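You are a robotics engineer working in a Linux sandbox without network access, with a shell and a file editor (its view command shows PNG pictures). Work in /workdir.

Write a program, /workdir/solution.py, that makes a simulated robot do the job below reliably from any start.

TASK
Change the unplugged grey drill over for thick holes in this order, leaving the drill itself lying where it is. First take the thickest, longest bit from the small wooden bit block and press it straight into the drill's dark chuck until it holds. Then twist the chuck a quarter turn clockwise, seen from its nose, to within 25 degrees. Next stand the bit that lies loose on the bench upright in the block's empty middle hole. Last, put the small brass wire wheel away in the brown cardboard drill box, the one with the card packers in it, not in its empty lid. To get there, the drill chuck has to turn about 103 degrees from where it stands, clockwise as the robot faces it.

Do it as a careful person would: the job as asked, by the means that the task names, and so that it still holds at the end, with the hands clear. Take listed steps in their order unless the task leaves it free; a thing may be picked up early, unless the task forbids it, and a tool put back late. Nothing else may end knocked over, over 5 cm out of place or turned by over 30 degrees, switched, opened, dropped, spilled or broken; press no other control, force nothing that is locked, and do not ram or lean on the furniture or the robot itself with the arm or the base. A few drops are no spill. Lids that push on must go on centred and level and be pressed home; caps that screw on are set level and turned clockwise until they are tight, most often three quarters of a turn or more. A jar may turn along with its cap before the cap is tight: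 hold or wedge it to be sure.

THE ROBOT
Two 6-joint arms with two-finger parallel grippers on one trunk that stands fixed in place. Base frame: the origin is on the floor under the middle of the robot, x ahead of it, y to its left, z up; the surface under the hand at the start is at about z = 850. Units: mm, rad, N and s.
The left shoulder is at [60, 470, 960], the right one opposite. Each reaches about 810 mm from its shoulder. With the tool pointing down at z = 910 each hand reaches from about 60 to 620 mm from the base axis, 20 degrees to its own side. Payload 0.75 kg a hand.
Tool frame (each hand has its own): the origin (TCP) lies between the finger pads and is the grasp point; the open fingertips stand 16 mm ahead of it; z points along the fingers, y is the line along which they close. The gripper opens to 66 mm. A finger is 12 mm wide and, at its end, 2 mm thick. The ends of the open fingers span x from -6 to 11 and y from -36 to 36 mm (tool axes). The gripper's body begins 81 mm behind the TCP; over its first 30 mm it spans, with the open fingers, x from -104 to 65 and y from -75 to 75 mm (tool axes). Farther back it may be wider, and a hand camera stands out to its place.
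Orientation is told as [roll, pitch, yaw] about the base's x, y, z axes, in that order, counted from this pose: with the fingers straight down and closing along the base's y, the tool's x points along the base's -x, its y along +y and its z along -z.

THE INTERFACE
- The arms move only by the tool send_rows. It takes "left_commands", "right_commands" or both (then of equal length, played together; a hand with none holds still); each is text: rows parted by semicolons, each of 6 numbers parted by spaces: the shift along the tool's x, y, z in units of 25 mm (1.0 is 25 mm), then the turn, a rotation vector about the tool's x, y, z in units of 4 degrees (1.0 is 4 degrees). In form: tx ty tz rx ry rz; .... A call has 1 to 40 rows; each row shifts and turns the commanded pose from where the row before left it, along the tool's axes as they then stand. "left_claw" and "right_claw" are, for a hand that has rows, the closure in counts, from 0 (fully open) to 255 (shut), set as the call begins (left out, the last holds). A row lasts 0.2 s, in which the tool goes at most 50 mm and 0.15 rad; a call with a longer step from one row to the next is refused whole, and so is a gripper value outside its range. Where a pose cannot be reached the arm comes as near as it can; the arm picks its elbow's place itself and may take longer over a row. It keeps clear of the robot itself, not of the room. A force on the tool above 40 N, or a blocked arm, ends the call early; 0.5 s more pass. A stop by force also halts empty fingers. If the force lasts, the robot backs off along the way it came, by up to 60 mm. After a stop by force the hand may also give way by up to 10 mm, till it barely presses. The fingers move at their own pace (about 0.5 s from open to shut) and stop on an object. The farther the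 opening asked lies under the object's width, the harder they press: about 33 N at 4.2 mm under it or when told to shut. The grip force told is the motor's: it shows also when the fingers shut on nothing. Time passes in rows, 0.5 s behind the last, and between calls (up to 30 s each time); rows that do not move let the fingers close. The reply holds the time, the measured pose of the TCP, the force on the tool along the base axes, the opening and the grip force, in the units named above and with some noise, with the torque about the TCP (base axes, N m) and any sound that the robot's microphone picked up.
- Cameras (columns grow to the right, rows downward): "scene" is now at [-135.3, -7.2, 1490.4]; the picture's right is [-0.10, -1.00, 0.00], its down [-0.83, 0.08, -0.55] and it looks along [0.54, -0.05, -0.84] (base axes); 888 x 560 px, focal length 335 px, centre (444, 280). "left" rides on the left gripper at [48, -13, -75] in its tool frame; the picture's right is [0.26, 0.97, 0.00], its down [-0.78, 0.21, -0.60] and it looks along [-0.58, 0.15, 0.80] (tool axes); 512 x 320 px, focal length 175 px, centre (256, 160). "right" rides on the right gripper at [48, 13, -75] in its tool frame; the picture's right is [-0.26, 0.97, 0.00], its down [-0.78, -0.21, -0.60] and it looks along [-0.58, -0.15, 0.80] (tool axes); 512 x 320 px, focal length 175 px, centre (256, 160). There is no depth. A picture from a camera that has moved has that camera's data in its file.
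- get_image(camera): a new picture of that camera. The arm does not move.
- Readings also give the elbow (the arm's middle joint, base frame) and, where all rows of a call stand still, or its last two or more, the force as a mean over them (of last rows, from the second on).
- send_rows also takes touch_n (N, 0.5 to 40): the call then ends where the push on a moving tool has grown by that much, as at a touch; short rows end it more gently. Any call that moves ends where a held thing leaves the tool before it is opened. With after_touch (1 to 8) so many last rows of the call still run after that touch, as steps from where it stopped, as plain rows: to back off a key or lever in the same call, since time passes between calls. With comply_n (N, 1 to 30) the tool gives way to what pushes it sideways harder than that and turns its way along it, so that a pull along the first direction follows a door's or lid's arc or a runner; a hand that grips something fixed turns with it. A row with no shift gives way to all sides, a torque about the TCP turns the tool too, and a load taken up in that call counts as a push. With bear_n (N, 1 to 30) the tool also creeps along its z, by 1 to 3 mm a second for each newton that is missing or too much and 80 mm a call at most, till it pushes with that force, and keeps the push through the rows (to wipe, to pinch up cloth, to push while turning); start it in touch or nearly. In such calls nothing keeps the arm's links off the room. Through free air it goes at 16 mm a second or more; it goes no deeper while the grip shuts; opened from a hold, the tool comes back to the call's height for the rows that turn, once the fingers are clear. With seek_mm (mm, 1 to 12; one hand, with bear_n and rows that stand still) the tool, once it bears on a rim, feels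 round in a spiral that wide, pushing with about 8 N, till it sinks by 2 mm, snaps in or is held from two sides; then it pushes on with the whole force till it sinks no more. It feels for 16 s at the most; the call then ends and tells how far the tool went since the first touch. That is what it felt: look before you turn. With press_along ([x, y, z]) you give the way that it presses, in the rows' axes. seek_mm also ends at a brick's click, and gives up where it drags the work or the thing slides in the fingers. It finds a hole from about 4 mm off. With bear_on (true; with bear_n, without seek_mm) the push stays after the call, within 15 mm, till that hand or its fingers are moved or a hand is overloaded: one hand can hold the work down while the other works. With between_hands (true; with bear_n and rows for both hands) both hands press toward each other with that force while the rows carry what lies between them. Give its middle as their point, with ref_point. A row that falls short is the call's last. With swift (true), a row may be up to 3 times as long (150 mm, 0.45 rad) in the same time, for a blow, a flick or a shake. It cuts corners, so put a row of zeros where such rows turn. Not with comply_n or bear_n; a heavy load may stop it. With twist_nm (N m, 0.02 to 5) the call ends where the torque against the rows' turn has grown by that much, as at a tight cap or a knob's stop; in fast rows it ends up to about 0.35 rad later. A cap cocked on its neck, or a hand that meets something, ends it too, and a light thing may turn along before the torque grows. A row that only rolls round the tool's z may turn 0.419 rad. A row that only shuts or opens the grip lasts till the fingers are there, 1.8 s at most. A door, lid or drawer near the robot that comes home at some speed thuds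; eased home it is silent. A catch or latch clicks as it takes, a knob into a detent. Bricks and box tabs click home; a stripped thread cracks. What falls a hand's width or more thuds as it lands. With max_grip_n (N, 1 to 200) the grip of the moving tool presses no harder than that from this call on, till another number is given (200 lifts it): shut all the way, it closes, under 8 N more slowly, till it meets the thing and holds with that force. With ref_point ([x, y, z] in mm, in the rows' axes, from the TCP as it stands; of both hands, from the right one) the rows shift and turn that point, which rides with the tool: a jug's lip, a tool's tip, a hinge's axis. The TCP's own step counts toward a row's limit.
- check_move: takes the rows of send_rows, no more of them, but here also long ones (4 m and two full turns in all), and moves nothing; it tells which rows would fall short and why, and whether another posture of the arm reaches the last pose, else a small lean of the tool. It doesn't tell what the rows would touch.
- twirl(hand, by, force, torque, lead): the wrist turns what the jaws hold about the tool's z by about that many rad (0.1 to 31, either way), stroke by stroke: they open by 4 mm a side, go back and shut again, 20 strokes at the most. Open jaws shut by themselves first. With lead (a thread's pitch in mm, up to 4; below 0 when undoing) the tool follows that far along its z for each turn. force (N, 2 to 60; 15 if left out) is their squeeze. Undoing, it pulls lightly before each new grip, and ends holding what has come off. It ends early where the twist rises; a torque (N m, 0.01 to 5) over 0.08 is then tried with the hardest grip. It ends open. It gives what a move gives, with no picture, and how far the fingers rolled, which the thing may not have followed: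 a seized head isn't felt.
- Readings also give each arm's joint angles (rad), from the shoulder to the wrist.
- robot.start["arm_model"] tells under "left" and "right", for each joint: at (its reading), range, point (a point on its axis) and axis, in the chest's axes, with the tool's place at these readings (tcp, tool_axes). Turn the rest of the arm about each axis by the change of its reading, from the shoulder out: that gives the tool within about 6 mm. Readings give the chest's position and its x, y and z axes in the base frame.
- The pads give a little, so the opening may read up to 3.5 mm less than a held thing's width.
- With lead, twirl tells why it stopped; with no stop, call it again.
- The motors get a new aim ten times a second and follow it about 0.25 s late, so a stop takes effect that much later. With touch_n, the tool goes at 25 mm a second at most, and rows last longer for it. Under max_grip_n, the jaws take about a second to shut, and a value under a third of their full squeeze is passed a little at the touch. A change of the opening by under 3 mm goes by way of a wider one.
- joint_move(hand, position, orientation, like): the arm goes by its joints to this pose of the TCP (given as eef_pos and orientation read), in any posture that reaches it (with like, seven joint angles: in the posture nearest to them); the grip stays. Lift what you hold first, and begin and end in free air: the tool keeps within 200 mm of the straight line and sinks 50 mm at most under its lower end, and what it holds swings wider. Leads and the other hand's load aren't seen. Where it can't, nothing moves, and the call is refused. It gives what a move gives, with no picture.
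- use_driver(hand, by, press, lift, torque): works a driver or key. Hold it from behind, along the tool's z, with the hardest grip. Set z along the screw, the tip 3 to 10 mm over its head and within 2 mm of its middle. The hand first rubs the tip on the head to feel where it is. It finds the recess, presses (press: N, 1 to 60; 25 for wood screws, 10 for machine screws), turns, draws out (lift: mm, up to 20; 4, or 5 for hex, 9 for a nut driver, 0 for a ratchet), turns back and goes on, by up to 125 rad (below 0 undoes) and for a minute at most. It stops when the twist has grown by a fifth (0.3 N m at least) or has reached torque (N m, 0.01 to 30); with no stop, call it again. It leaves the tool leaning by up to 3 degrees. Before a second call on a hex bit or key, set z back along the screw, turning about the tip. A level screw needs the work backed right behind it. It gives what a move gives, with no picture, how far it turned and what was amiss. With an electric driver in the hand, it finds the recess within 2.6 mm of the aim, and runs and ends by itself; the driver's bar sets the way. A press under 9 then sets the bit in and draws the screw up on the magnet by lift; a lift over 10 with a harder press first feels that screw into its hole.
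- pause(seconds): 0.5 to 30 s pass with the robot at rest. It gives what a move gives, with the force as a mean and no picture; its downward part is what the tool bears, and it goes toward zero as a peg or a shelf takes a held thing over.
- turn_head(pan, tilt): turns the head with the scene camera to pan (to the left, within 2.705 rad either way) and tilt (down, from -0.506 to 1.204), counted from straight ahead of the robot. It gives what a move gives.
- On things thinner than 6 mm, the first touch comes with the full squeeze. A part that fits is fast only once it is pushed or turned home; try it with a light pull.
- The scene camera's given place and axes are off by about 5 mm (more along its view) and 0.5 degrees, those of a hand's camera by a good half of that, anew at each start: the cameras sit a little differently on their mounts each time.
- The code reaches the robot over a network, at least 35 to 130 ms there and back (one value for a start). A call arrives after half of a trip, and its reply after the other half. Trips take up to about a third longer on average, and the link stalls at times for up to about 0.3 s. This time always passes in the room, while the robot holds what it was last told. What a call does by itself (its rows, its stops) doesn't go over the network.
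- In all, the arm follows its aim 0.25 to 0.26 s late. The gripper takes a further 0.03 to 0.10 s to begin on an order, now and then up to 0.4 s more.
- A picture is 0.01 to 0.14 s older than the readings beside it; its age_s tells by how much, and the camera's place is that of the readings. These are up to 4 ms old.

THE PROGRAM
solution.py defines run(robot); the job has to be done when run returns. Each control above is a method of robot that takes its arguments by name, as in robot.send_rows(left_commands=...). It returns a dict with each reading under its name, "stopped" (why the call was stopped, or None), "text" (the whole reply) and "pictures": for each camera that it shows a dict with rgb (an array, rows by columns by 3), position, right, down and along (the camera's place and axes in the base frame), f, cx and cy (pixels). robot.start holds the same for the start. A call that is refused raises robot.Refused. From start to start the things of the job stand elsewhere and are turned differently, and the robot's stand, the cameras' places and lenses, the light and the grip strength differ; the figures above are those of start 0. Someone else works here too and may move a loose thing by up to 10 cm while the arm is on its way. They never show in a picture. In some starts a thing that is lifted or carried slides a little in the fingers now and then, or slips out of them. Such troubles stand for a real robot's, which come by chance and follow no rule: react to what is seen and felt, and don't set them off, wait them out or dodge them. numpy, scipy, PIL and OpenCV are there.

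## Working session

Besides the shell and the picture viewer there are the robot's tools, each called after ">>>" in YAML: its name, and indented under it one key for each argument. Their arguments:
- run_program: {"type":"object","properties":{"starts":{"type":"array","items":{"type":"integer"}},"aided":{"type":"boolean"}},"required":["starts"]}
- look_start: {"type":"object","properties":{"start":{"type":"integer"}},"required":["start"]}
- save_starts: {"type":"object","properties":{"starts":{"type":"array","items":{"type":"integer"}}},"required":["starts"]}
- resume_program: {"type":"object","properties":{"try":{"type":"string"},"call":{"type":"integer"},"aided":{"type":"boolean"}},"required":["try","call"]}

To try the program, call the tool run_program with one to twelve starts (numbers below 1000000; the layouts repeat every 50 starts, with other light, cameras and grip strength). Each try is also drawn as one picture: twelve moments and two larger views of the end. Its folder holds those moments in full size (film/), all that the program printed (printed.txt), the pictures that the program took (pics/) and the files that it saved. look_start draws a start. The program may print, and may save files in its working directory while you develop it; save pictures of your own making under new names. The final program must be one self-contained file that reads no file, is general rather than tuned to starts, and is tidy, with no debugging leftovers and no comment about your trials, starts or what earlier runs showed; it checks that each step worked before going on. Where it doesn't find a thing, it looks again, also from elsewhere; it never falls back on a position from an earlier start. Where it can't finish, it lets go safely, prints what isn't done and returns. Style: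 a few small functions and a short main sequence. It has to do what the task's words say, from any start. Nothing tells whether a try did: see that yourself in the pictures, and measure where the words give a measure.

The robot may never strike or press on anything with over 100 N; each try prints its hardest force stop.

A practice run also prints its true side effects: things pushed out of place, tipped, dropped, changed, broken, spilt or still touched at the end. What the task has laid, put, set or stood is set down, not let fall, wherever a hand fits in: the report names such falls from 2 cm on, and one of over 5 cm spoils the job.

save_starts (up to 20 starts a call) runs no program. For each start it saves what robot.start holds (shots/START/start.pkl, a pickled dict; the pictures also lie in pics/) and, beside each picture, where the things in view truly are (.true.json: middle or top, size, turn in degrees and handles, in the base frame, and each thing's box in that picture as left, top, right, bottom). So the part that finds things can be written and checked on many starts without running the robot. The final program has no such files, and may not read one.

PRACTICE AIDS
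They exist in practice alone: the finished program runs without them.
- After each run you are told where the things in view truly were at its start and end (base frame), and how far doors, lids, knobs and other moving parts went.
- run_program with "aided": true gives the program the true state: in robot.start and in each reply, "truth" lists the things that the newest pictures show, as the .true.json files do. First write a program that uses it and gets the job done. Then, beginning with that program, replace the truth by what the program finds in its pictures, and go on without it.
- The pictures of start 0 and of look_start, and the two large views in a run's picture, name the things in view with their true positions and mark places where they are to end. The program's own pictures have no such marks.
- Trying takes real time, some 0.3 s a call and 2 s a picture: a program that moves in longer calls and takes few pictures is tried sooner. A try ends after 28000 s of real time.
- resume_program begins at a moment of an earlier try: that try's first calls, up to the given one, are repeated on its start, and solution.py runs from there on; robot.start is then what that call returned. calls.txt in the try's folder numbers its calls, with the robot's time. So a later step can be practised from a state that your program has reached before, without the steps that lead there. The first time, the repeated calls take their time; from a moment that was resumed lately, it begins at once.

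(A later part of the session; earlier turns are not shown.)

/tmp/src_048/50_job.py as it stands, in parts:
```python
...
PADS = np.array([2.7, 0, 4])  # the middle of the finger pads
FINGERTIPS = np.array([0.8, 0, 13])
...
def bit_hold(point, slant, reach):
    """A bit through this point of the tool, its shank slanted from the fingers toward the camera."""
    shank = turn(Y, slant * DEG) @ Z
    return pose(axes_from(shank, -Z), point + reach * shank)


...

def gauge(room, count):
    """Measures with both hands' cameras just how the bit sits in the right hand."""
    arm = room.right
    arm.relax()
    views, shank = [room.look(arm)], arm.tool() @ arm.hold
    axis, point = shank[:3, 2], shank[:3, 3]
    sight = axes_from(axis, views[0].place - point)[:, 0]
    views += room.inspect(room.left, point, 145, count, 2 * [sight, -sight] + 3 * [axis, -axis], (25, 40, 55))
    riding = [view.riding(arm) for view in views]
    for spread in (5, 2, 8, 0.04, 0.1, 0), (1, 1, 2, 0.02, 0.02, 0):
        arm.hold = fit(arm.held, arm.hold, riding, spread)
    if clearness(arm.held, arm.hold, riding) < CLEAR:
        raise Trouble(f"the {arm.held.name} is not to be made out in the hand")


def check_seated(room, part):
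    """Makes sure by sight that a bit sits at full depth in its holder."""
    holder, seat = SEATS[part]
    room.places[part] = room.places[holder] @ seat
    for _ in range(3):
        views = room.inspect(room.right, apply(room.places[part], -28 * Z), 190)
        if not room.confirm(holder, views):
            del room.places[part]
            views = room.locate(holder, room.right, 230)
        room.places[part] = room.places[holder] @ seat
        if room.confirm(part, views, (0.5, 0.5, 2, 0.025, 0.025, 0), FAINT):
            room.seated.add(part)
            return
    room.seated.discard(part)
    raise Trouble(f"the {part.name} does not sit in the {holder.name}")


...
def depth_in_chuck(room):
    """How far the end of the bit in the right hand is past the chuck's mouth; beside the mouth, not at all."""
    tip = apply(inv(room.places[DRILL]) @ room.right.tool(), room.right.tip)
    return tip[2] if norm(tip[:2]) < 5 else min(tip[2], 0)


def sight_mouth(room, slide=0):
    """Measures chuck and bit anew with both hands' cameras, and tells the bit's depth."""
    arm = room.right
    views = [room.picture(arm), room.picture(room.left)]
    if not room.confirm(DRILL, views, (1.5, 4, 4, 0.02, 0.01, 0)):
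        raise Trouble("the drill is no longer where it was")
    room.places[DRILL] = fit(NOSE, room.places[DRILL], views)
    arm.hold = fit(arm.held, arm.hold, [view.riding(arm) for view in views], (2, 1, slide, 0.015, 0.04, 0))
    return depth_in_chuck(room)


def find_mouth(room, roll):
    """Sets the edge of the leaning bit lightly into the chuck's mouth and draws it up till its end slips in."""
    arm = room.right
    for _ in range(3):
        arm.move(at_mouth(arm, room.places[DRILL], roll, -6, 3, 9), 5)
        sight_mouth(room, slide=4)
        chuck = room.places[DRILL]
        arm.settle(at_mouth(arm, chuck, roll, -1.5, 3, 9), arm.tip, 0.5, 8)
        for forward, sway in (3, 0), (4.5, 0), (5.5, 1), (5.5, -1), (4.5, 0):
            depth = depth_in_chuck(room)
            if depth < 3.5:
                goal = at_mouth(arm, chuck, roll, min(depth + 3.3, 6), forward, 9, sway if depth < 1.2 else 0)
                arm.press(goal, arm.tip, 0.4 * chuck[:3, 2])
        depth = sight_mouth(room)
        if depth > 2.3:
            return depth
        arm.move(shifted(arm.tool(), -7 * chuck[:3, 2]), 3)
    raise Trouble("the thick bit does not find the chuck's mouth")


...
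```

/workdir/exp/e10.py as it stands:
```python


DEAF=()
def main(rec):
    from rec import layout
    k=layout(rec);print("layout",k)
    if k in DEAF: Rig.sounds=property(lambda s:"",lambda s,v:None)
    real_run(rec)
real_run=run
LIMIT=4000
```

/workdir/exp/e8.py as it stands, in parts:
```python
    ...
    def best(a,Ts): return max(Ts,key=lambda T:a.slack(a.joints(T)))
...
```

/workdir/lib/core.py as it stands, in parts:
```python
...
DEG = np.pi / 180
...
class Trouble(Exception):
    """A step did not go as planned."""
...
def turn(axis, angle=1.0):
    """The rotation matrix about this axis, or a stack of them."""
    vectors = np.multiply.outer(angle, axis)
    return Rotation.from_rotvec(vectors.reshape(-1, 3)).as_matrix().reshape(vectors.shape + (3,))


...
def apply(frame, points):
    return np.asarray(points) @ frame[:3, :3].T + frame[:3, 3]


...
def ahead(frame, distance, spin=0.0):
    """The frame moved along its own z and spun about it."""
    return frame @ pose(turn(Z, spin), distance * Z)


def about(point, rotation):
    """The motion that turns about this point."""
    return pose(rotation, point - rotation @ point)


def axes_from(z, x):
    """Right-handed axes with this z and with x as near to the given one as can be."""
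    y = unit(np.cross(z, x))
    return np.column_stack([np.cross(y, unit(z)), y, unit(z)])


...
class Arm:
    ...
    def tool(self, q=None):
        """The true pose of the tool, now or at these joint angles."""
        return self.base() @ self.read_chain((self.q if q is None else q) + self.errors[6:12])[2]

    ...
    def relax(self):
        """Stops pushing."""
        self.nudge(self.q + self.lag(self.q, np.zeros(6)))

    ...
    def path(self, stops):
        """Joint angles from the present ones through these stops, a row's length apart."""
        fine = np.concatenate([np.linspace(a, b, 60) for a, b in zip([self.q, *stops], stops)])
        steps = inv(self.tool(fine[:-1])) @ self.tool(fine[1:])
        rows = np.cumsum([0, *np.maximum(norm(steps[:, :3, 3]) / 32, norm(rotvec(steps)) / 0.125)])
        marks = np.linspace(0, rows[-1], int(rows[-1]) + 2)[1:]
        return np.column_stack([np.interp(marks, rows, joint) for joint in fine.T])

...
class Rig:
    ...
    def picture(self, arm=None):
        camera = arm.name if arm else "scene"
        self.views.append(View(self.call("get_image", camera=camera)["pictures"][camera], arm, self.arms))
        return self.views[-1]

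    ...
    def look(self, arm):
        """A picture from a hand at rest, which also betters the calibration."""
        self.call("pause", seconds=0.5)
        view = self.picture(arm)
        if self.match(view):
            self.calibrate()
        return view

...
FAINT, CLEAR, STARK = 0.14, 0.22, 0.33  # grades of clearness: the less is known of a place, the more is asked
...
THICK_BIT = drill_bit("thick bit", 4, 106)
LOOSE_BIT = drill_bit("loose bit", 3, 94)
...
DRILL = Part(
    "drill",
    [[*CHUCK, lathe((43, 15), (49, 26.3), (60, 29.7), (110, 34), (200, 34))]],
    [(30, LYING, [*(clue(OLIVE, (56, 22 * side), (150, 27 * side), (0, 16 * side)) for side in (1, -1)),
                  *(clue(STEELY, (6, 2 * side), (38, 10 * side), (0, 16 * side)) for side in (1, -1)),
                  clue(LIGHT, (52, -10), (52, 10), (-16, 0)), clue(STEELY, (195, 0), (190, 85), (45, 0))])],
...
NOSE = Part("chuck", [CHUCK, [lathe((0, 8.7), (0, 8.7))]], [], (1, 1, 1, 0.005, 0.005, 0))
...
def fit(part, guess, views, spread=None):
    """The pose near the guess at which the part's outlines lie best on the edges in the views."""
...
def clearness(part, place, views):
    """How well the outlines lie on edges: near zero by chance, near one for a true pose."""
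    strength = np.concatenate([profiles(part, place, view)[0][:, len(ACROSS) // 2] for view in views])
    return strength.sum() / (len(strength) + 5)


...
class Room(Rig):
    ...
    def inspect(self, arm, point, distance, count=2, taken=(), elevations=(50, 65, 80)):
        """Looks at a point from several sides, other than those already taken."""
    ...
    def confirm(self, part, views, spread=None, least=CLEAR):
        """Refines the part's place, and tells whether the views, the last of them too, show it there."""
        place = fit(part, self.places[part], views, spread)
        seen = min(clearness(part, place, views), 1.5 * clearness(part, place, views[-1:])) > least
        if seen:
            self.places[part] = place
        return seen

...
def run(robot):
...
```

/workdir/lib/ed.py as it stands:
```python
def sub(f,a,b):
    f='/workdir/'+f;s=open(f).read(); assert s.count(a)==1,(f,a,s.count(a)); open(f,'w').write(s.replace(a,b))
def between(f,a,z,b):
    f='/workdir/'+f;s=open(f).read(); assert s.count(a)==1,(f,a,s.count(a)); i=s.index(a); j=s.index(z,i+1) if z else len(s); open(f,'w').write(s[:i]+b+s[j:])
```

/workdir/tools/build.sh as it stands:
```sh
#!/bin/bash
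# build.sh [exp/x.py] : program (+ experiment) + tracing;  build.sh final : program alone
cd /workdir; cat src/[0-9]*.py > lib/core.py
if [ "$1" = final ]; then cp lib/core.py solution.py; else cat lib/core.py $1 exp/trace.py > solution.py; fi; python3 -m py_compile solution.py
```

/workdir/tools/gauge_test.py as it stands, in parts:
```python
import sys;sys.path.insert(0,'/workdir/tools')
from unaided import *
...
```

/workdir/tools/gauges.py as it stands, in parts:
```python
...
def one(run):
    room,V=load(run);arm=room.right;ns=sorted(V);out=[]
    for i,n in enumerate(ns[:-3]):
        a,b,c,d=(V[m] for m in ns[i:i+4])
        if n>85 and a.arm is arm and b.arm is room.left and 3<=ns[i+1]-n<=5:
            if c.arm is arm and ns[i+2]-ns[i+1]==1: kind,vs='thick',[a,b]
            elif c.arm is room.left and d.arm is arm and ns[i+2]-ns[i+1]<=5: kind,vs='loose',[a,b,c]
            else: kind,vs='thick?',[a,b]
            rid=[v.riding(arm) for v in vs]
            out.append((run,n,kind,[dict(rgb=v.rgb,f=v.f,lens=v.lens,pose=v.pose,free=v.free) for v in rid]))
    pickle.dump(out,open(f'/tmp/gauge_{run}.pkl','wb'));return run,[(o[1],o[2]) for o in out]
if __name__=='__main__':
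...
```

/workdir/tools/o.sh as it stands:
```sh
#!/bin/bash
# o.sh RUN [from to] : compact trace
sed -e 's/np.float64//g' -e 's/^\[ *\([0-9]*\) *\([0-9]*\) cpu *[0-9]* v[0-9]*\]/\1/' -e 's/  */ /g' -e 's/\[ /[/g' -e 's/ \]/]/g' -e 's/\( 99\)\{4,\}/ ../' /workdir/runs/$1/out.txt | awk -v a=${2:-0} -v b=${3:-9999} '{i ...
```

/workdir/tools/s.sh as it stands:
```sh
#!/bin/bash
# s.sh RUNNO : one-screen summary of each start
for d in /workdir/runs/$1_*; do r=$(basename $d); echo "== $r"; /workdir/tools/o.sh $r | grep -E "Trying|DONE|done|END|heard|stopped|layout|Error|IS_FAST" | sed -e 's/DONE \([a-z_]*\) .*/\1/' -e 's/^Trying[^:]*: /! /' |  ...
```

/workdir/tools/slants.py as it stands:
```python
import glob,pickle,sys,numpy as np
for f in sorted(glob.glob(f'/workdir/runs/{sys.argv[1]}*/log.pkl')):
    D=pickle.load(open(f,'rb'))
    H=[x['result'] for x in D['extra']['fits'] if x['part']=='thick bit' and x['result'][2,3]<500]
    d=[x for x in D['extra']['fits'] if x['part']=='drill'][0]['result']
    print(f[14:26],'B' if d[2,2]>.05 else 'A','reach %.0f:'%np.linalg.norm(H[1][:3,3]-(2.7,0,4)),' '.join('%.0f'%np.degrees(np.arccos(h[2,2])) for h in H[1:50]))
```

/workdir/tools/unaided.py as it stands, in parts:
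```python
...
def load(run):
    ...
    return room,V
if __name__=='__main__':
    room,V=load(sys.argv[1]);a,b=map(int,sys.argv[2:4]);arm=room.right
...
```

```bash
cd /workdir && python3 - <<'E'
import sys; sys.path.insert(0,'lib')
from ed import *
f='src/50_job.py'
between(f,'def gauge(room, count):','def check_seated','''def best_hold(arm, views, guesses, spreads, least):
    """Fits the held bit to the views from each guess, and notes the hold that all of them show best."""
    def worst(hold):
        return min(clearness(arm.held, hold, [view]) for view in riding)

    riding = [view.riding(arm) for view in views]
    for spread in spreads:
        guesses = [fit(arm.held, guess, riding, spread) for guess in guesses]
    hold = max(guesses, key=lambda guess: worst(guess) + clearness(arm.held, guess, riding))
    if worst(hold) < least:
        raise Trouble(f"the {arm.held.name} is not to be made out in the hand")
    arm.hold = hold


def gauge(room, count):
    """Measures with both hands' cameras just how the bit sits in the right hand, however it has slid or pivoted."""
    arm = room.right
    arm.relax()
    views, shank = [room.look(arm)], arm.tool() @ arm.hold
    axis, point = shank[:3, 2], shank[:3, 3]
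    sight = axes_from(axis, views[0].place - point)[:, 0]
    views += room.inspect(room.left, point, 145, count, 2 * [sight, -sight] + 3 * [axis, -axis], (25, 40, 55))
    guesses = [about(PADS, turn(Y, pivot * DEG)) @ ahead(arm.hold, slide)
               for pivot, slide in product(range(-40, 21, 10), (-12, 0, 12))]
    best_hold(arm, views, guesses, [(5, 2, 8, 0.04, 0.1, 0), (1, 1, 2, 0.02, 0.02, 0)], CLEAR)


''')
sub(f,'''    arm.hold = fit(arm.held, arm.hold, [view.riding(arm) for view in views], (2, 1, slide, 0.015, 0.04, 0))
''','''    best_hold(arm, views, [arm.hold], [(2, 1, slide, 0.015, 0.04, 0)], FAINT)
''')
E
sed -i 's/best_hold/measure_hold/' src/50_job.py; tools/build.sh exp/e10.py; awk 'length>120' src/*.py
cat > tools/ins_test.py <<'E'
import sys;sys.path.insert(0,'/workdir/tools')
from unaided import *
from multiprocessing import Pool
import time
def one(run):
    room,V=load(run);arm=room.right;ns=sorted(V);s=run+'\n'
    B=int(run[-3:])%50 in (0,7,10,15,16,19,22,24,28,32,38,40,44,45,47)
    for _,n,kind,vs in pickle.load(open(f'/tmp/gauge_{run}.pkl','rb')):
        i=ns.index(n);vs=[V[m] for m in ns[i:i+len(vs)]]
        arm.held=LOOSE_BIT if kind=='loose' else THICK_BIT
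        arm.hold=bit_hold(FINGERTIPS,50,56) if kind=='loose' else bit_hold(PADS,58 if B else 52,55)
        def rep(vs):return '%.0f/%.0f[%s] '%(np.degrees(np.arccos(arm.hold[2,2])),-apply(inv(arm.hold),PADS)[2],' '.join('%.0f'%(100*clearness(arm.held,arm.hold,[v.riding(arm)])) for v in vs))
        t=time.time()
        try:measure_hold(arm,vs,[about(PADS,turn(Y,p*DEG))@ahead(arm.hold,sl) for p,sl in product(range(-40,21,10),(-12,0,12))],[(5,2,8,.04,.1,0),(1,1,2,.02,.02,0)],CLEAR)
        except Trouble:s+='FAIL '
        s+=f'  {n} {kind} {time.time()-t:.1f}s '+rep(vs)
        i+=2
        while kind=='thick' and V[ns[i]].arm is arm and ns[i+1]==ns[i]+1:
            vs=[V[ns[i]],V[ns[i+1]]];i+=2
            try:measure_hold(arm,vs,[arm.hold],[(2,1,0,.015,.04,0)],FAINT)
            except Trouble:s+='FAIL '
            s+=rep(vs)
        s+='\n'
    return s
if __name__=='__main__':
    cv2.setNumThreads(1)
    with Pool(2) as p:
        for r in p.imap(one,sys.argv[1:]):print(r,end='',flush=True)
E
OMP_NUM_THREADS=1 OPENBLAS_NUM_THREADS=1 timeout 560 python3 tools/ins_test.py $(ls runs | grep -E '^04[58]_')
```

```text
045_start324
  101 thick 3.2s 49/54[51 64] 49/54[53 51] 49/54[51 56] 50/54[45 50] 44/54[47 53] 43/54[41 46] 42/54[37 24] 36/54[43 48] 35/54[42 47] 35/54[44 48] 35/54[43 47] 34/54[41 39] 33/54[43 39] 
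  208 thick 2.2s 40/53[49 55] 40/53[50 61] 40/53[45 49] 38/53[43 39] 34/53[43 40] 33/53[44 41] 33/53[44 42] 34/53[42 41] 34/53[45 35] 33/53[42 32] 38/54[45 33] 39/54[48 27] 38/54[48 36] 36/54[41 31] 36/54[40 30] 36/54[43 32] 33/54[41 32] 
  356 loose 2.9s 50/60[49 69 53] 
045_start325
  100 thick 2.5s 50/53[74 65] 50/53[65 62] 50/53[66 46] 50/53[59 43] 47/53[59 40] 44/53[54 35] 41/53[54 37] 42/53[53 31] 41/53[47 27] 42/53[48 26] 
  229 loose 2.6s 49/60[76 68 66] 
045_start327
  101 thick 2.2s 50/52[62 53] 50/52[62 52] 51/52[58 56] 50/52[52 40] 50/52[49 38] 48/52[49 33] 47/52[46 32] 46/52[40 30] 46/52[38 29] 46/52[38 22] 48/52[35 24] 50/52[35 21] 49/52[40 21] 48/52[40 20] 51/52[37 25] 
  243 loose 3.1s 49/60[60 69 53] 
045_start334
  97 thick 2.6s 51/54[73 79] 51/54[66 66] 50/54[74 56] 50/54[55 35] 48/54[52 33] 46/54[40 38] 45/54[40 35] 44/54[37 32] 44/54[48 24] 
  212 loose 2.9s 49/62[71 91 53] 
045_start336
  101 thick 2.5s 51/54[63 67] 51/54[62 65] 50/54[60 52] 50/54[44 43] 48/54[47 40] 46/54[44 30] 44/54[40 31] 43/54[35 23] 45/54[37 19] 
  220 loose 2.7s 49/59[66 70 61] 
045_start337
  100 thick 2.2s 53/57[58 50] 54/57[58 49] 51/57[50 59] 51/57[38 44] 50/57[37 36] 49/57[32 34] 47/57[25 29] 46/57[29 22] 45/57[25 20] 
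  229 loose 3.6s 48/60[52 67 61] 
045_start338
  101 thick? 3.0s 49/56[72 64] 
  150 thick 2.7s 44/56[60 85] 44/56[59 87] 43/56[56 72] 42/56[53 58] 42/56[52 62] 41/56[52 56] 42/56[59 55] 39/56[48 56] 
  282 thick 2.7s 38/57[60 78] 39/57[54 80] 39/57[55 70] 39/57[49 56] 39/57[46 49] 37/57[45 56] 35/57[34 54] 34/57[35 51] 34/57[37 52] 33/57[37 53] 33/57[35 54] 34/57[37 55] 33/57[37 49] 33/57[36 50] 33/57[39 51] 32/57[34 51] 32/57[34 53] 33/57[32 28] 32/57[36 33] 
  451 loose 2.7s 40/61[69 66 60] 
  496 loose 3.3s 70/45[75 81 64] 
045_start342
  101 thick 2.7s 49/55[74 74] 
  228 loose 3.1s 70/46[50 84 45] 
045_start346
  98 thick 2.5s 51/52[75 42] 52/52[72 40] 51/52[75 58] 51/52[60 49] 51/52[71 52] 50/52[56 41] 48/53[57 45] 44/53[58 38] 43/53[55 29] 42/53[50 18] FAIL 42/53[43 3] 
  249 loose 3.2s 49/59[68 57 59] 
045_start349
  101 thick 2.9s 50/55[55 79] 
  225 loose 3.8s 51/60[58 70 68] 
048_start503
  99 thick 2.4s 53/53[61 56] 54/53[60 53] 54/53[63 56] 52/53[51 44] 49/53[43 47] 45/53[38 43] 43/53[46 31] 43/53[40 22] 44/53[41 18] 
  233 loose 3.7s 49/60[54 58 63] 
048_start505
  101 thick 2.4s 52/56[57 69] 53/56[55 65] 53/56[55 50] 52/56[45 42] 47/56[38 37] 45/56[38 39] 43/56[35 37] 43/56[30 29] 44/56[29 29] 
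  217 loose 2.6s 49/60[61 75 56] 
048_start512
  97 thick 2.2s 53/62[66 45] 54/62[63 45] 53/62[61 51] 52/62[42 34] 52/62[39 35] 50/62[39 34] 49/62[40 28] 49/62[35 22] 51/62[39 19] 52/62[36 24] 52/62[38 17] 56/62[39 17] 57/62[39 19] 56/62[39 18] 56/62[35 26] 
  260 loose 2.9s 49/59[71 75 38] 
048_start524
  99 thick 3.2s 57/53[71 63] 
  236 loose 3.1s 69/45[71 81 67] 
048_start526
  100 thick 2.6s 56/54[42 51] 
  231 loose 3.2s 50/60[50 75 58] 
048_start528
  102 thick 2.9s 59/54[60 47] 59/54[62 43] 58/54[55 43] 58/54[45 30] 57/54[47 36] 54/54[39 32] 54/54[42 30] 52/54[38 25] 50/54[38 28] 
  207 loose 3.2s 49/45[38 55 55] 
048_start540
  103 thick 3.1s 40/55[54 46] 39/55[50 44] 40/55[54 31] 38/55[54 33] 37/55[56 24] 36/55[51 29] 32/55[54 24] 
  152 thick? 2.2s 31/57[50 43] 
  173 thick 2.2s 31/57[49 52] 30/57[48 52] 31/57[53 24] 29/57[51 21] 28/57[45 20] 29/57[40 22] 25/57[40 22] 
  226 thick 3.0s 26/56[44 44] 27/56[45 44] 27/56[44 34] 32/56[42 32] FAIL 32/56[9 4] 
  272 thick 2.9s 28/57[45 37] 28/57[44 34] 29/57[49 26] 31/57[44 26] 28/57[41 28] 27/57[36 20] 28/57[29 20] 26/57[37 26] 26/57[41 20] 
  347 thick? 2.1s 23/56[40 50] 
  367 thick 2.3s 23/55[47 49] 23/55[44 45] 22/55[41 35] 22/55[49 36] 20/55[42 37] 17/55[46 36] 16/55[37 35] 16/55[35 34] 14/55[45 38] 
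  443 thick 2.1s 12/54[71 38] 12/54[69 42] 12/54[65 28] 14/54[58 38] 9/54[63 37] 
```

```bash
cd /workdir && python3 - <<'E'
import sys; sys.path.insert(0,'lib')
from ed import *
f='src/50_job.py'
between(f,'def sight_mouth(room','def find_mouth','''def sight_mouth(room, outside=False):
    """Measures chuck and bit anew with both hands' cameras, and tells the bit's depth. Its end shows only outside."""
    arm = room.right
    views = [room.picture(arm), room.picture(room.left)]
    if not room.confirm(DRILL, views, (1.5, 4, 4, 0.02, 0.01, 0)):
        raise Trouble("the drill is no longer where it was")
    room.places[DRILL] = fit(NOSE, room.places[DRILL], views)
    slide, least = (4, CLEAR) if outside else (0, -np.inf)
    measure_hold(arm, views, [arm.hold], [(2, 1, slide, 0.015, 0.04, 0)], least)
    return depth_in_chuck(room)


''')
E
sed -i 's/sight_mouth(room, slide=4)/sight_mouth(room, outside=True)/' src/50_job.py; awk 'length>120' src/*.py; cat exp/e21.py; grep -n "sight_mouth\|gauge\|slide" exp/trace.py exp/e10.py
```

```text
def main(rec):
    from rec import layout
    global chucking_slant
    k=layout(rec);print("layout",k)
    room=Room(rec);attempt(look_round,room);attempt(make_room,room)
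    if k in FORCE:
        real=chucking_slant;chucking_slant=lambda room:FORCE[k]
        take_thick_bit(room);chucking_slant=real
    attempt(chuck_thick_bit,room,4)
FORCE={0:34,10:44}
LIMIT=1500
```

```bash
cd /workdir && cat exp/trace.py; sed -i 's/attempt(chuck_thick_bit,room,4)/attempt(chuck_thick_bit,room,6)/' exp/e21.py; tools/build.sh exp/e10.py; rm -f /tmp/mock/out.txt; time timeout 550 python3 tools/mock.py 041_start195 >/tmp/mock_stdout 2>&1; tail -5 /tmp/mock_stdout; grep -E "Trying|DONE|done|Error" /tmp/mock/out.txt | cut -c1-150 | head -30; tools/build.sh exp/e21.py
```

```text
# ======================= dev tracing (not part of the program) =======================
import sys;sys.path.insert(0,'/workdir/lib')
import devtrace
run=devtrace.install(globals())
Trying to press the thick bit into the chuck: the thick bit has sagged in the fingers
Trying to press the thick bit into the chuck: the thick bit has sagged in the fingers
Trying to press the thick bit into the chuck: the thick bit has sagged in the fingers
Trying to press the thick bit into the chuck: the thick bit has sagged in the fingers
Trying to press the thick bit into the chuck: the thick bit has sagged in the fingers
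Trying to press the thick bit into the chuck: the thick bit has sagged in the fingers
Trying to press the thick bit into the chuck: the thick bit has sagged in the fingers
Trying to press the thick bit into the chuck: the thick bit has sagged in the fingers
Not done: press the thick bit into the chuck; twist the chuck a quarter turn; stand the loose bit in the block's middle hole; put the wire wheel in th
real	0m35.605s
user	0m38.668s
sys	0m0.640s
```

>>> run_program:
  starts: [540,324,338,416,490,474]
  aided: true

```text
start 540: the program ran to its end; ended at 378 s after 240 calls; force stops 0; side effects: none; picture: runs/049_start540/film.png
truly, at the start (base frame, mm): drill chuck nose middle [405.0, -15.0, 874.0], turned 92.0 degrees; drill chuck middle [424.0, -23.0, 876.0], turned to 12.8 degrees (shut 0.0, open 360.0); medium drill bit middle [366.0, -230.0, 853.0], turned -90.0 degrees; bit block slot top [530.0, -174.0, 857.0], turned 94.0 degrees; wire wheel middle [362.0, 157.0, 874.0], turned -126.0 degrees; cardboard drill box top [669.0, 260.0, 853.0], turned -85.0 degrees; thick drill bit middle [527.0, -131.0, 911.0], turned 94.0 degrees; thin drill bit middle [534.0, -216.0, 899.0], turned 95.0 degrees; drill bit block middle [530.0, -174.0, 865.0], turned 94.0 degrees; electric drill middle [535.0, -29.0, 892.0], turned -21.0 degrees; drill trigger middle [568.0, -28.0, 896.0], slid to -0.0 (shut 0.0, open 7.0); grey drill cord middle [597.0, -30.0, 911.0]; drill plug middle [617.0, -164.0, 872.0], turned -102.0 degrees
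truly, at the end (base frame, mm): drill chuck nose middle [396.0, -26.0, 874.0], turned 95.0 degrees; drill chuck middle [416.0, -31.0, 876.0], turned to 10.1 degrees (shut 0.0, open 360.0); medium drill bit middle [366.0, -230.0, 853.0], turned -90.0 degrees; bit block slot top [530.0, -175.0, 857.0], turned 95.0 degrees; wire wheel middle [362.0, 157.0, 874.0], turned -126.0 degrees; cardboard drill box top [669.0, 260.0, 853.0], turned -85.0 degrees; thick drill bit middle [350.0, -13.0, 869.0], turned -106.0 degrees; electric drill middle [527.0, -25.0, 889.0], turned -15.0 degrees; drill trigger middle [560.0, -21.0, 893.0], slid to 0.1 (shut 0.0, open 7.0); grey drill cord middle [585.0, -20.0, 907.0]; drill bit block middle [530.0, -175.0, 865.0], turned 95.0 degrees; thin drill bit middle [534.0, -216.0, 899.0], turned 95.0 degrees; drill plug middle [624.0, -164.0, 871.0], turned -88.0 degrees; timber batten middle [350.0, 770.0, 870.0], turned -88.0 degrees; cardboard box lid middle [648.0, 515.0, 926.0], turned -85.0 degrees
truly, parts that move: drill chuck turns from 0 (shut) to 360 (open) degrees: 12.8 at the start, 10.1 to 12.8 on the way, 10.1 at the end; drill trigger slides from 0 (shut) to 7 (open) mm: -0 at the start, -0 to 1 on the way, 0.1 at the end; blue charger black clamp lever turns from 0 (shut) to 28 (open) degrees: -0 at the start, -0 to -0 on the way, -0 at the end; start key slides from 0 (shut) to 2 (open) mm: -0 at the start, -0 to -0 on the way, -0 at the end; multimeter dial turns from 0 (shut) to 180 (open) degrees: 0 at the start, 0 to 0 on the way, 0 at the end

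start 324: the program ran to its end; ended at 212 s after 140 calls; force stops 0; side effects: none; picture: runs/049_start324/film.png
truly, at the start (base frame, mm): drill chuck nose middle [355.0, -66.0, 874.0], turned 92.0 degrees; drill chuck middle [374.0, -73.0, 877.0], turned to 12.8 degrees (shut 0.0, open 360.0); medium drill bit middle [316.0, -280.0, 853.0], turned -90.0 degrees; bit block slot top [462.0, -232.0, 857.0], turned 106.0 degrees; wire wheel middle [451.0, 176.0, 874.0], turned -57.0 degrees; cardboard drill box top [619.0, 210.0, 853.0], turned -85.0 degrees; thick drill bit middle [450.0, -192.0, 911.0], turned 106.0 degrees; thin drill bit middle [474.0, -272.0, 899.0], turned 106.0 degrees; drill bit block middle [462.0, -232.0, 865.0], turned 106.0 degrees; electric drill middle [485.0, -79.0, 892.0], turned -21.0 degrees; drill trigger middle [518.0, -78.0, 896.0], slid to -0.0 (shut 0.0, open 7.0); grey drill cord middle [547.0, -80.0, 911.0]; drill plug middle [567.0, -214.0, 872.0], turned -102.0 degrees; cardboard drill box middle [619.0, 210.0, 887.0], turned -85.0 degrees
truly, at the end (base frame, mm): drill chuck nose middle [359.0, -66.0, 874.0], turned 97.0 degrees; drill chuck middle [378.0, -72.0, 876.0], turned to 11.9 degrees (shut 0.0, open 360.0); medium drill bit middle [316.0, -280.0, 853.0], turned -90.0 degrees; bit block slot top [462.0, -232.0, 857.0], turned 106.0 degrees; wire wheel middle [451.0, 176.0, 874.0], turned -57.0 degrees; cardboard drill box top [619.0, 210.0, 853.0], turned -85.0 degrees; thick drill bit middle [314.0, -51.0, 869.0], turned -108.0 degrees; electric drill middle [489.0, -72.0, 892.0], turned -18.0 degrees; drill trigger middle [522.0, -69.0, 896.0], slid to -0.0 (shut 0.0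, open 7.0); grey drill cord middle [550.0, -71.0, 911.0]; drill bit block middle [462.0, -232.0, 865.0], turned 106.0 degrees; thin drill bit middle [473.0, -272.0, 899.0], turned 106.0 degrees; drill plug middle [571.0, -211.0, 872.0], turned -100.0 degrees; timber batten middle [300.0, 720.0, 870.0], turned -88.0 degrees; cardboard box lid middle [598.0, 465.0, 926.0], turned -85.0 degrees; marked pine block middle [490.0, 700.0, 867.0], turned -86.0 degrees
truly, parts that move: drill chuck turns from 0 (shut) to 360 (open) degrees: 12.8 at the start, 11.9 to 12.9 on the way, 11.9 at the end; drill trigger slides from 0 (shut) to 7 (open) mm: -0 at the start, -0 to 1.1 on the way, -0 at the end; blue charger black clamp lever turns from 0 (shut) to 28 (open) degrees: -0 at the start, -0 to -0 on the way, -0 at the end; start key slides from 0 (shut) to 2 (open) mm: -0 at the start, -0 to -0 on the way, -0 at the end

start 338: the program ran to its end; ended at 197 s after 126 calls; force stops 0; side effects: none; picture: runs/049_start338/film.png
truly, at the start (base frame, mm): drill chuck nose middle [355.0, -16.0, 874.0], turned 92.0 degrees; drill chuck middle [374.0, -23.0, 877.0], turned to 12.8 degrees (shut 0.0, open 360.0); medium drill bit middle [316.0, -230.0, 853.0], turned -90.0 degrees; bit block slot top [466.0, -225.0, 857.0], turned 7.0 degrees; wire wheel middle [319.0, 152.0, 874.0], turned 110.0 degrees; cardboard drill box top [619.0, 260.0, 853.0], turned -85.0 degrees; thin drill bit middle [424.0, -230.0, 899.0], turned 7.0 degrees; thick drill bit middle [508.0, -220.0, 911.0], turned 7.0 degrees; drill bit block middle [466.0, -225.0, 865.0], turned 7.0 degrees; electric drill middle [485.0, -29.0, 892.0], turned -21.0 degrees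; drill trigger middle [518.0, -28.0, 896.0], slid to -0.0 (shut 0.0, open 7.0); grey drill cord middle [547.0, -30.0, 911.0]; drill plug middle [567.0, -164.0, 872.0], turned -102.0 degrees; wood chip middle [543.0, -445.0, 852.0], turned -120.0 degrees
truly, at the end (base frame, mm): drill chuck nose middle [358.0, -16.0, 875.0], turned 92.0 degrees; drill chuck middle [377.0, -22.0, 877.0], turned to 13.4 degrees (shut 0.0, open 360.0); medium drill bit middle [316.0, -230.0, 853.0], turned -90.0 degrees; bit block slot top [465.0, -225.0, 857.0], turned 7.0 degrees; wire wheel middle [319.0, 152.0, 874.0], turned 110.0 degrees; cardboard drill box top [619.0, 260.0, 853.0], turned -85.0 degrees; thick drill bit middle [313.0, 0.0, 870.0], turned 76.0 degrees; electric drill middle [488.0, -25.0, 891.0], turned -19.0 degrees; drill trigger middle [521.0, -23.0, 896.0], slid to -0.0 (shut 0.0, open 7.0); thin drill bit middle [423.0, -230.0, 899.0], turned 7.0 degrees; grey drill cord middle [548.0, -24.0, 911.0]; drill bit block middle [465.0, -225.0, 865.0], turned 7.0 degrees; drill plug middle [567.0, -161.0, 872.0], turned -101.0 degrees; timber batten middle [300.0, 770.0, 870.0], turned -88.0 degrees; cardboard box lid middle [598.0, 515.0, 926.0], turned -85.0 degrees; cardboard drill box middle [619.0, 260.0, 887.0], turned -85.0 degrees
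truly, parts that move: drill chuck turns from 0 (shut) to 360 (open) degrees: 12.8 at the start, 12.7 to 13.6 on the way, 13.4 at the end; drill trigger slides from 0 (shut) to 7 (open) mm: -0 at the start, -0 to -0 on the way, -0 at the end; inner bench outlet switch turns from 0 (shut) to 48 (open) degrees: 0 at the start, 0 to 0 on the way, 0 at the end; blue charger black clamp lever turns from 0 (shut) to 28 (open) degrees: -0 at the start, -0 to -0 on the way, -0 at the end; start key slides from 0 (shut) to 2 (open) mm: -0 at the start, -0 to -0 on the way, -0 at the end

start 416: the program ran to its end; ended at 199 s after 128 calls; force stops 0; side effects: none; picture: runs/049_start416/film.png
truly, at the start (base frame, mm): drill chuck nose middle [352.0, 26.0, 875.0], turned 95.0 degrees; drill chuck middle [371.0, 20.0, 877.0], turned to 12.9 degrees (shut 0.0, open 360.0); medium drill bit middle [316.0, -180.0, 853.0], turned -90.0 degrees; bit block slot top [462.0, -95.0, 857.0], turned -178.0 degrees; wire wheel middle [256.0, 264.0, 874.0], turned 15.0 degrees; cardboard drill box top [619.0, 310.0, 853.0], turned -85.0 degrees; thick drill bit middle [420.0, -97.0, 911.0], turned -179.0 degrees; drill bit block middle [462.0, -95.0, 865.0], turned -178.0 degrees; thin drill bit middle [503.0, -94.0, 899.0], turned -154.0 degrees; electric drill middle [482.0, 22.0, 892.0], turned -17.0 degrees; drill trigger middle [515.0, 25.0, 896.0], slid to -0.0 (shut 0.0, open 7.0); grey drill cord middle [545.0, 25.0, 911.0]; drill plug middle [584.0, -109.0, 872.0], turned -96.0 degrees
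truly, at the end (base frame, mm): drill chuck nose middle [349.0, 27.0, 876.0], turned 87.0 degrees; drill chuck middle [369.0, 20.0, 878.0], turned to 16.3 degrees (shut 0.0, open 360.0); medium drill bit middle [316.0, -180.0, 853.0], turned -90.0 degrees; wire wheel middle [256.0, 264.0, 874.0], turned 15.0 degrees; cardboard drill box top [619.0, 310.0, 853.0], turned -85.0 degrees; thick drill bit middle [304.0, 42.0, 873.0], turned -104.0 degrees; drill bit block middle [462.0, -95.0, 865.0], turned -178.0 degrees; electric drill middle [480.0, 19.0, 891.0], turned -19.0 degrees; thin drill bit middle [505.0, -95.0, 899.0], turned -154.0 degrees; drill trigger middle [513.0, 21.0, 895.0], slid to -0.0 (shut 0.0, open 7.0); grey drill cord middle [541.0, 24.0, 910.0]; drill plug middle [581.0, -108.0, 872.0], turned -95.0 degrees; wood chip middle [543.0, -395.0, 852.0], turned -120.0 degrees; cardboard box lid middle [598.0, 565.0, 926.0], turned -85.0 degrees; timber batten middle [300.0, 820.0, 870.0], turned -88.0 degrees; blue charger plug middle [644.0, -358.0, 868.0], turned 159.0 degrees
truly, parts that move: drill chuck turns from 0 (shut) to 360 (open) degrees: 12.9 at the start, 12.8 to 16.3 on the way, 16.3 at the end; drill trigger slides from 0 (shut) to 7 (open) mm: -0 at the start, -0 to -0 on the way, -0 at the end; inner bench outlet switch turns from 0 (shut) to 48 (open) degrees: 0 at the start, 0 to 0 on the way, 0 at the end; blue charger black clamp lever turns from 0 (shut) to 28 (open) degrees: -0 at the start, -0 to -0 on the way, -0 at the end; start key slides from 0 (shut) to 2 (open) mm: -0 at the start, -0 to -0 on the way, -0 at the end

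start 490: the program ran to its end; ended at 256 s after 178 calls; force stops 0; side effects: none; picture: runs/049_start490/film.png
truly, at the start (base frame, mm): drill chuck nose middle [405.0, -15.0, 874.0], turned 92.0 degrees; drill chuck middle [424.0, -23.0, 876.0], turned to 12.8 degrees (shut 0.0, open 360.0); medium drill bit middle [366.0, -230.0, 853.0], turned -90.0 degrees; bit block slot top [530.0, -174.0, 857.0], turned 94.0 degrees; wire wheel middle [362.0, 157.0, 874.0], turned -126.0 degrees; cardboard drill box top [669.0, 260.0, 853.0], turned -85.0 degrees; thick drill bit middle [527.0, -131.0, 911.0], turned 94.0 degrees; electric drill middle [535.0, -29.0, 892.0], turned -21.0 degrees; drill bit block middle [530.0, -174.0, 865.0], turned 94.0 degrees; drill trigger middle [568.0, -28.0, 896.0], slid to -0.0 (shut 0.0, open 7.0); grey drill cord middle [597.0, -30.0, 911.0]; drill plug middle [617.0, -164.0, 872.0], turned -102.0 degrees
truly, at the end (base frame, mm): drill chuck nose middle [413.0, -20.0, 875.0], turned 98.0 degrees; drill chuck middle [432.0, -27.0, 877.0], turned to 6.7 degrees (shut 0.0, open 360.0); medium drill bit middle [366.0, -230.0, 853.0], turned -90.0 degrees; bit block slot top [530.0, -174.0, 857.0], turned 95.0 degrees; wire wheel middle [362.0, 157.0, 874.0], turned -126.0 degrees; cardboard drill box top [669.0, 260.0, 853.0], turned -85.0 degrees; thick drill bit middle [369.0, -4.0, 870.0], turned -106.0 degrees; electric drill middle [543.0, -30.0, 889.0], turned -20.0 degrees; drill trigger middle [577.0, -29.0, 893.0], slid to -0.0 (shut 0.0, open 7.0); drill bit block middle [530.0, -174.0, 865.0], turned 95.0 degrees; grey drill cord middle [603.0, -29.0, 908.0]; thin drill bit middle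 [533.0, -216.0, 899.0], turned 95.0 degrees; drill plug middle [633.0, -163.0, 872.0], turned -90.0 degrees; timber batten middle [350.0, 770.0, 870.0], turned -88.0 degrees; start key middle [814.0, -147.0, 940.0], slid to -0.0 (shut 0.0, open 2.0); cardboard drill box middle [669.0, 260.0, 887.0], turned -85.0 degrees
truly, parts that move: drill chuck turns from 0 (shut) to 360 (open) degrees: 12.8 at the start, 6.7 to 14.9 on the way, 6.7 at the end; drill trigger slides from 0 (shut) to 7 (open) mm: -0 at the start, -0 to 0.1 on the way, -0 at the end; inner bench outlet switch turns from 0 (shut) to 48 (open) degrees: 0 at the start, 0 to 0 on the way, 0 at the end; blue charger black clamp lever turns from 0 (shut) to 28 (open) degrees: -0 at the start, -0 to -0 on the way, -0 at the end; multimeter dial turns from 0 (shut) to 180 (open) degrees: 0 at the start, 0 to 0 on the way, 0 at the end; start key slides from 0 (shut) to 2 (open) mm: -0 at the start, -0 to -0 on the way, -0 at the end

start 474: the program ran to its end; ended at 309 s after 217 calls; force stops 0; side effects: none; picture: runs/049_start474/film.png
truly, at the start (base frame, mm): drill chuck nose middle [355.0, -66.0, 874.0], turned 92.0 degrees; drill chuck middle [374.0, -73.0, 877.0], turned to 12.8 degrees (shut 0.0, open 360.0); medium drill bit middle [316.0, -280.0, 853.0], turned -90.0 degrees; bit block slot top [462.0, -232.0, 857.0], turned 106.0 degrees; wire wheel middle [451.0, 176.0, 874.0], turned -57.0 degrees; cardboard drill box top [619.0, 210.0, 853.0], turned -85.0 degrees; thick drill bit middle [450.0, -192.0, 911.0], turned 106.0 degrees; thin drill bit middle [473.0, -272.0, 899.0], turned 106.0 degrees; drill bit block middle [462.0, -232.0, 865.0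], turned 106.0 degrees; electric drill middle [485.0, -79.0, 892.0], turned -21.0 degrees; drill trigger middle [518.0, -78.0, 896.0], slid to -0.0 (shut 0.0, open 7.0); grey drill cord middle [547.0, -80.0, 911.0]; drill plug middle [567.0, -214.0, 872.0], turned -102.0 degrees; cardboard drill box middle [619.0, 210.0, 887.0], turned -85.0 degrees
truly, at the end (base frame, mm): drill chuck nose middle [347.0, -67.0, 875.0], turned 90.0 degrees; drill chuck middle [366.0, -74.0, 877.0], turned to 9.0 degrees (shut 0.0, open 360.0); medium drill bit middle [316.0, -280.0, 853.0], turned -90.0 degrees; bit block slot top [462.0, -232.0, 857.0], turned 106.0 degrees; wire wheel middle [451.0, 176.0, 874.0], turned -57.0 degrees; cardboard drill box top [619.0, 210.0, 853.0], turned -85.0 degrees; thick drill bit middle [302.0, -52.0, 871.0], turned -109.0 degrees; electric drill middle [477.0, -76.0, 888.0], turned -19.0 degrees; drill trigger middle [511.0, -74.0, 891.0], slid to -0.0 (shut 0.0, open 7.0); drill bit block middle [462.0, -232.0, 865.0], turned 106.0 degrees; grey drill cord middle [540.0, -72.0, 907.0]; thin drill bit middle [473.0, -272.0, 899.0], turned 106.0 degrees; timber batten middle [300.0, 720.0, 870.0], turned -88.0 degrees; drill plug middle [585.0, -205.0, 871.0], turned -86.0 degrees; cardboard box lid middle [598.0, 465.0, 926.0], turned -85.0 degrees; marked pine block middle [490.0, 700.0, 867.0], turned -86.0 degrees
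truly, parts that move: drill chuck turns from 0 (shut) to 360 (open) degrees: 12.8 at the start, 9 to 12.8 on the way, 9 at the end; drill trigger slides from 0 (shut) to 7 (open) mm: -0 at the start, -0 to 2.4 on the way, -0 at the end; blue charger black clamp lever turns from 0 (shut) to 28 (open) degrees: -0 at the start, -0 to -0 on the way, -0 at the end
```

```bash
cd /workdir; tools/s.sh 049; python3 tools/slants.py 049; cat tools/ins.sh; tools/ins.sh 049_start540 | cut -c1-220 | head -90
```

```text
== 049_start324
layout 24; [call 128 heard: snap];139 chuck_thick_bit;140 END real 319 s rss 500;

== 049_start338
layout 38; [call 114 heard: snap];125 chuck_thick_bit;126 END real 332 s rss 467;

== 049_start416
layout 16; [call 116 heard: snap];127 chuck_thick_bit;128 END real 331 s rss 506;

== 049_start474
layout 24;121 IS_FAST False [4.7 9.98 -15.62];! the drill is no longer where it was; [call 164 heard: snap];202 chuck_thick_bit;203 END real 532 s rss 521;

== 049_start490
layout 40;168 IS_FAST True [0.19 0.26 12.61];177 chuck_thick_bit;178 END real 423 s rss 518;

== 049_start540
layout 40;124 IS_FAST False [-3.91 2.31 -17.93];! the thick bit does not go home in the chuck; [call 201 heard: snap];239 chuck_thick_bit;240 END real 567 s rss 527;

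049_start324 B reach 53: 13 14 35 36 25 44 39 41 56 57 58 58 58 58 59 58 59 76 71 72 16 13 14 35 36 25 45 39 42 57 58 59 59 58 58 59 58 59 75 71 72 58 57 55 55 54 52 52 52
049_start338 B reach 52: 20 16 27 34 38 53 38 40 54 56 57 55 57 57 58 58 58 57 72 72 22 20 16 27 34 39 54 39 40 54 57 57 55 57 57 58 57 57 57 72 71 57 57 55 55 51 53 51 51
049_start416 B reach 55: 16 15 26 24 22 55 36 36 55 56 56 56 56 56 57 57 57 74 74 72 17 16 16 26 24 22 55 36 36 55 56 56 56 57 56 57 56 56 73 74 72 57 56 58 58 57 55 54
049_start474 B reach 52: 13 14 33 34 34 39 46 46 53 57 57 58 58 58 58 58 58 70 73 76 22 12 14 34 34 34 39 46 46 53 57 57 58 58 57 58 58 57 70 73 76 58 58 58 58 17 19 16 30
049_start490 B reach 52: 13 11 34 33 24 42 38 37 57 57 57 58 58 58 58 58 58 74 74 74 24 13 10 35 32 24 42 38 37 57 58 58 58 58 58 58 57 58 74 74 74 58 58 58 56 54 54 53 50
049_start540 B reach 61: 17 16 23 30 29 45 37 36 55 58 57 57 58 58 61 58 59 74 76 73 20 17 16 24 30 30 45 37 37 55 58 57 57 58 58 61 58 58 74 76 72 58 58 53 53 54 50 44 17
#!/bin/bash
/workdir/tools/o.sh $1 | grep -E "SIGHT|press right|heard|Trying|IS_FAST|DONE chuck|let go" | sed -e 's/press right//; s/drill //; s/electric//; s/gap \[[^]]*\]//' | cut -c1-125 | awk '{printf "%s%s", $0, (/ F \[/?" || ":"\n")}' | sed 's/.*|| \([^|]*|| [^|]*\)$/\1/' | cut -c1-190
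88 SIGHT -18.8 [405 -15 874] 92.0 96  [535 -29 892] -21.0 9 trig -0.0
91 SIGHT -6.3 [405 -15 874] 92.0 96  [535 -29 892] -21.0 9 trig -0.0
97  [0. -0. 0.] at [403. -12.1 875.]  F [7.5, 18.5, -6.5] thick [353 4 877] -109.0 86 || 99 SIGHT 2.1 [407 -13 873] 93.0 97  [538 -18 889] -18.0 7 trig 0.2
103 SIGHT -6.9 [407 -15 874] 96.0 96  [537 -23 892] -19.0 9 trig -0.0
109  [0. -0. 0.] at [404.4 -11.8 873.5]  F [0.6, 1.9, -7.0] thick [354 2 874] -108.0 90 || 111 SIGHT 3.7 [407 -15 875] 96.0 96  [537 -23 891] -19.0 9 trig -0.0
112  [1. -0. 0.] at [406.5 -12.5 876.4]  F [2.8, 8.4, 2.3] thick [356 2 876] -106.0 87 || 114 SIGHT 2.8 [410 -14 874] 96.0 96  [541 -17 890] -17.0 8 trig 0.0
115  [1. -0. 0.] at [407. -12. 872.2]  F [-6.7, -17.4, 3.2] thick [356 1 870] -105.0 87 || 117 SIGHT -1.4 [415 -13 874] 100.0 97  [545 -8 891] -13.0 8 trig 0.7
124 IS_FAST False [-3.91 2.31 -17.93]
Trying to press the thick bit into the chuck: the thick bit does not go home in the chuck
149 let go left [440 -12 877] 11.4  [551 -18 889] -21.0 6 twisted 0.0
170 SIGHT -20.9 [421 -5 875] 88.0 96  [551 -18 889] -21.0 6 trig -0.0
173 SIGHT -7.4 [421 -5 875] 88.0 96  [551 -18 889] -21.0 6 trig -0.0
186  [0. -0. 0.] at [418.1 -1. 875.5]  F [-3.7, -4.0, 2.5] thick [369 16 878] -111.0 85 || 188 SIGHT 2.7 [422 -4 874] 88.0 96  [552 -15 889] -21.0 6 trig -0.0
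189  [1. -0. 0.] at [418.8 0.5 878.8]  F [1.5, 5.6, 3.6] thick [369 16 879] -110.0 84 || 191 SIGHT 3.2 [422 -3 875] 88.0 96  [552 -15 889] -21.0 6 trig -0.0
192  [1. -0. 0.] at [419.7 2.3 876.9]  F [-1.3, -2.4, 2.0] thick [370 18 875] -110.0 88 || 194 SIGHT 3.9 [422 0 874] 87.0 96  [552 -14 888] -22.0 6 trig -0.0
195  [1. -0. 0.] at [423.3 1.2 875.2]  F [-1.8, -8.7, 3.8] thick [374 17 870] -109.0 95 || 197 SIGHT 8.1 [422 1 874] 87.0 96  [552 -13 888] -22.0 6 trig -0.0
198  [1. -1. 0.] at [426.1 0.3 873.8]  F [-6.7, -19.7, 2.5] thick [376 16 868] -109.0 97 || 200 SIGHT 10.8 [422 0 874] 88.0 96  [552 -13 888] -22.0 6 trig -0.0
 [call 201 heard: snap]
201  [2. -1. 0.] at [427. -0.4 874.9]  F [-10.6, -22.3, 2.9] thick [377 16 869] -109.0 96 || 203 SIGHT 12.1 [422 1 874] 91.0 96  [553 -5 889] -18.0 6 trig -0.0
206 let go right [442 -5 876] 10.2  [553 -5 889] -18.0 6 twisted 0.0
227 let go right [416 -31 876] 10.1  [527 -25 889] -15.0 6 twisted 0.0
239 DONE chuck_thick_bit thick [350 -13 869] -106.0 96 [416 -31 876] 10.1 medium [366 -230 853] -90.0 90 drill [530 -175 865]
```

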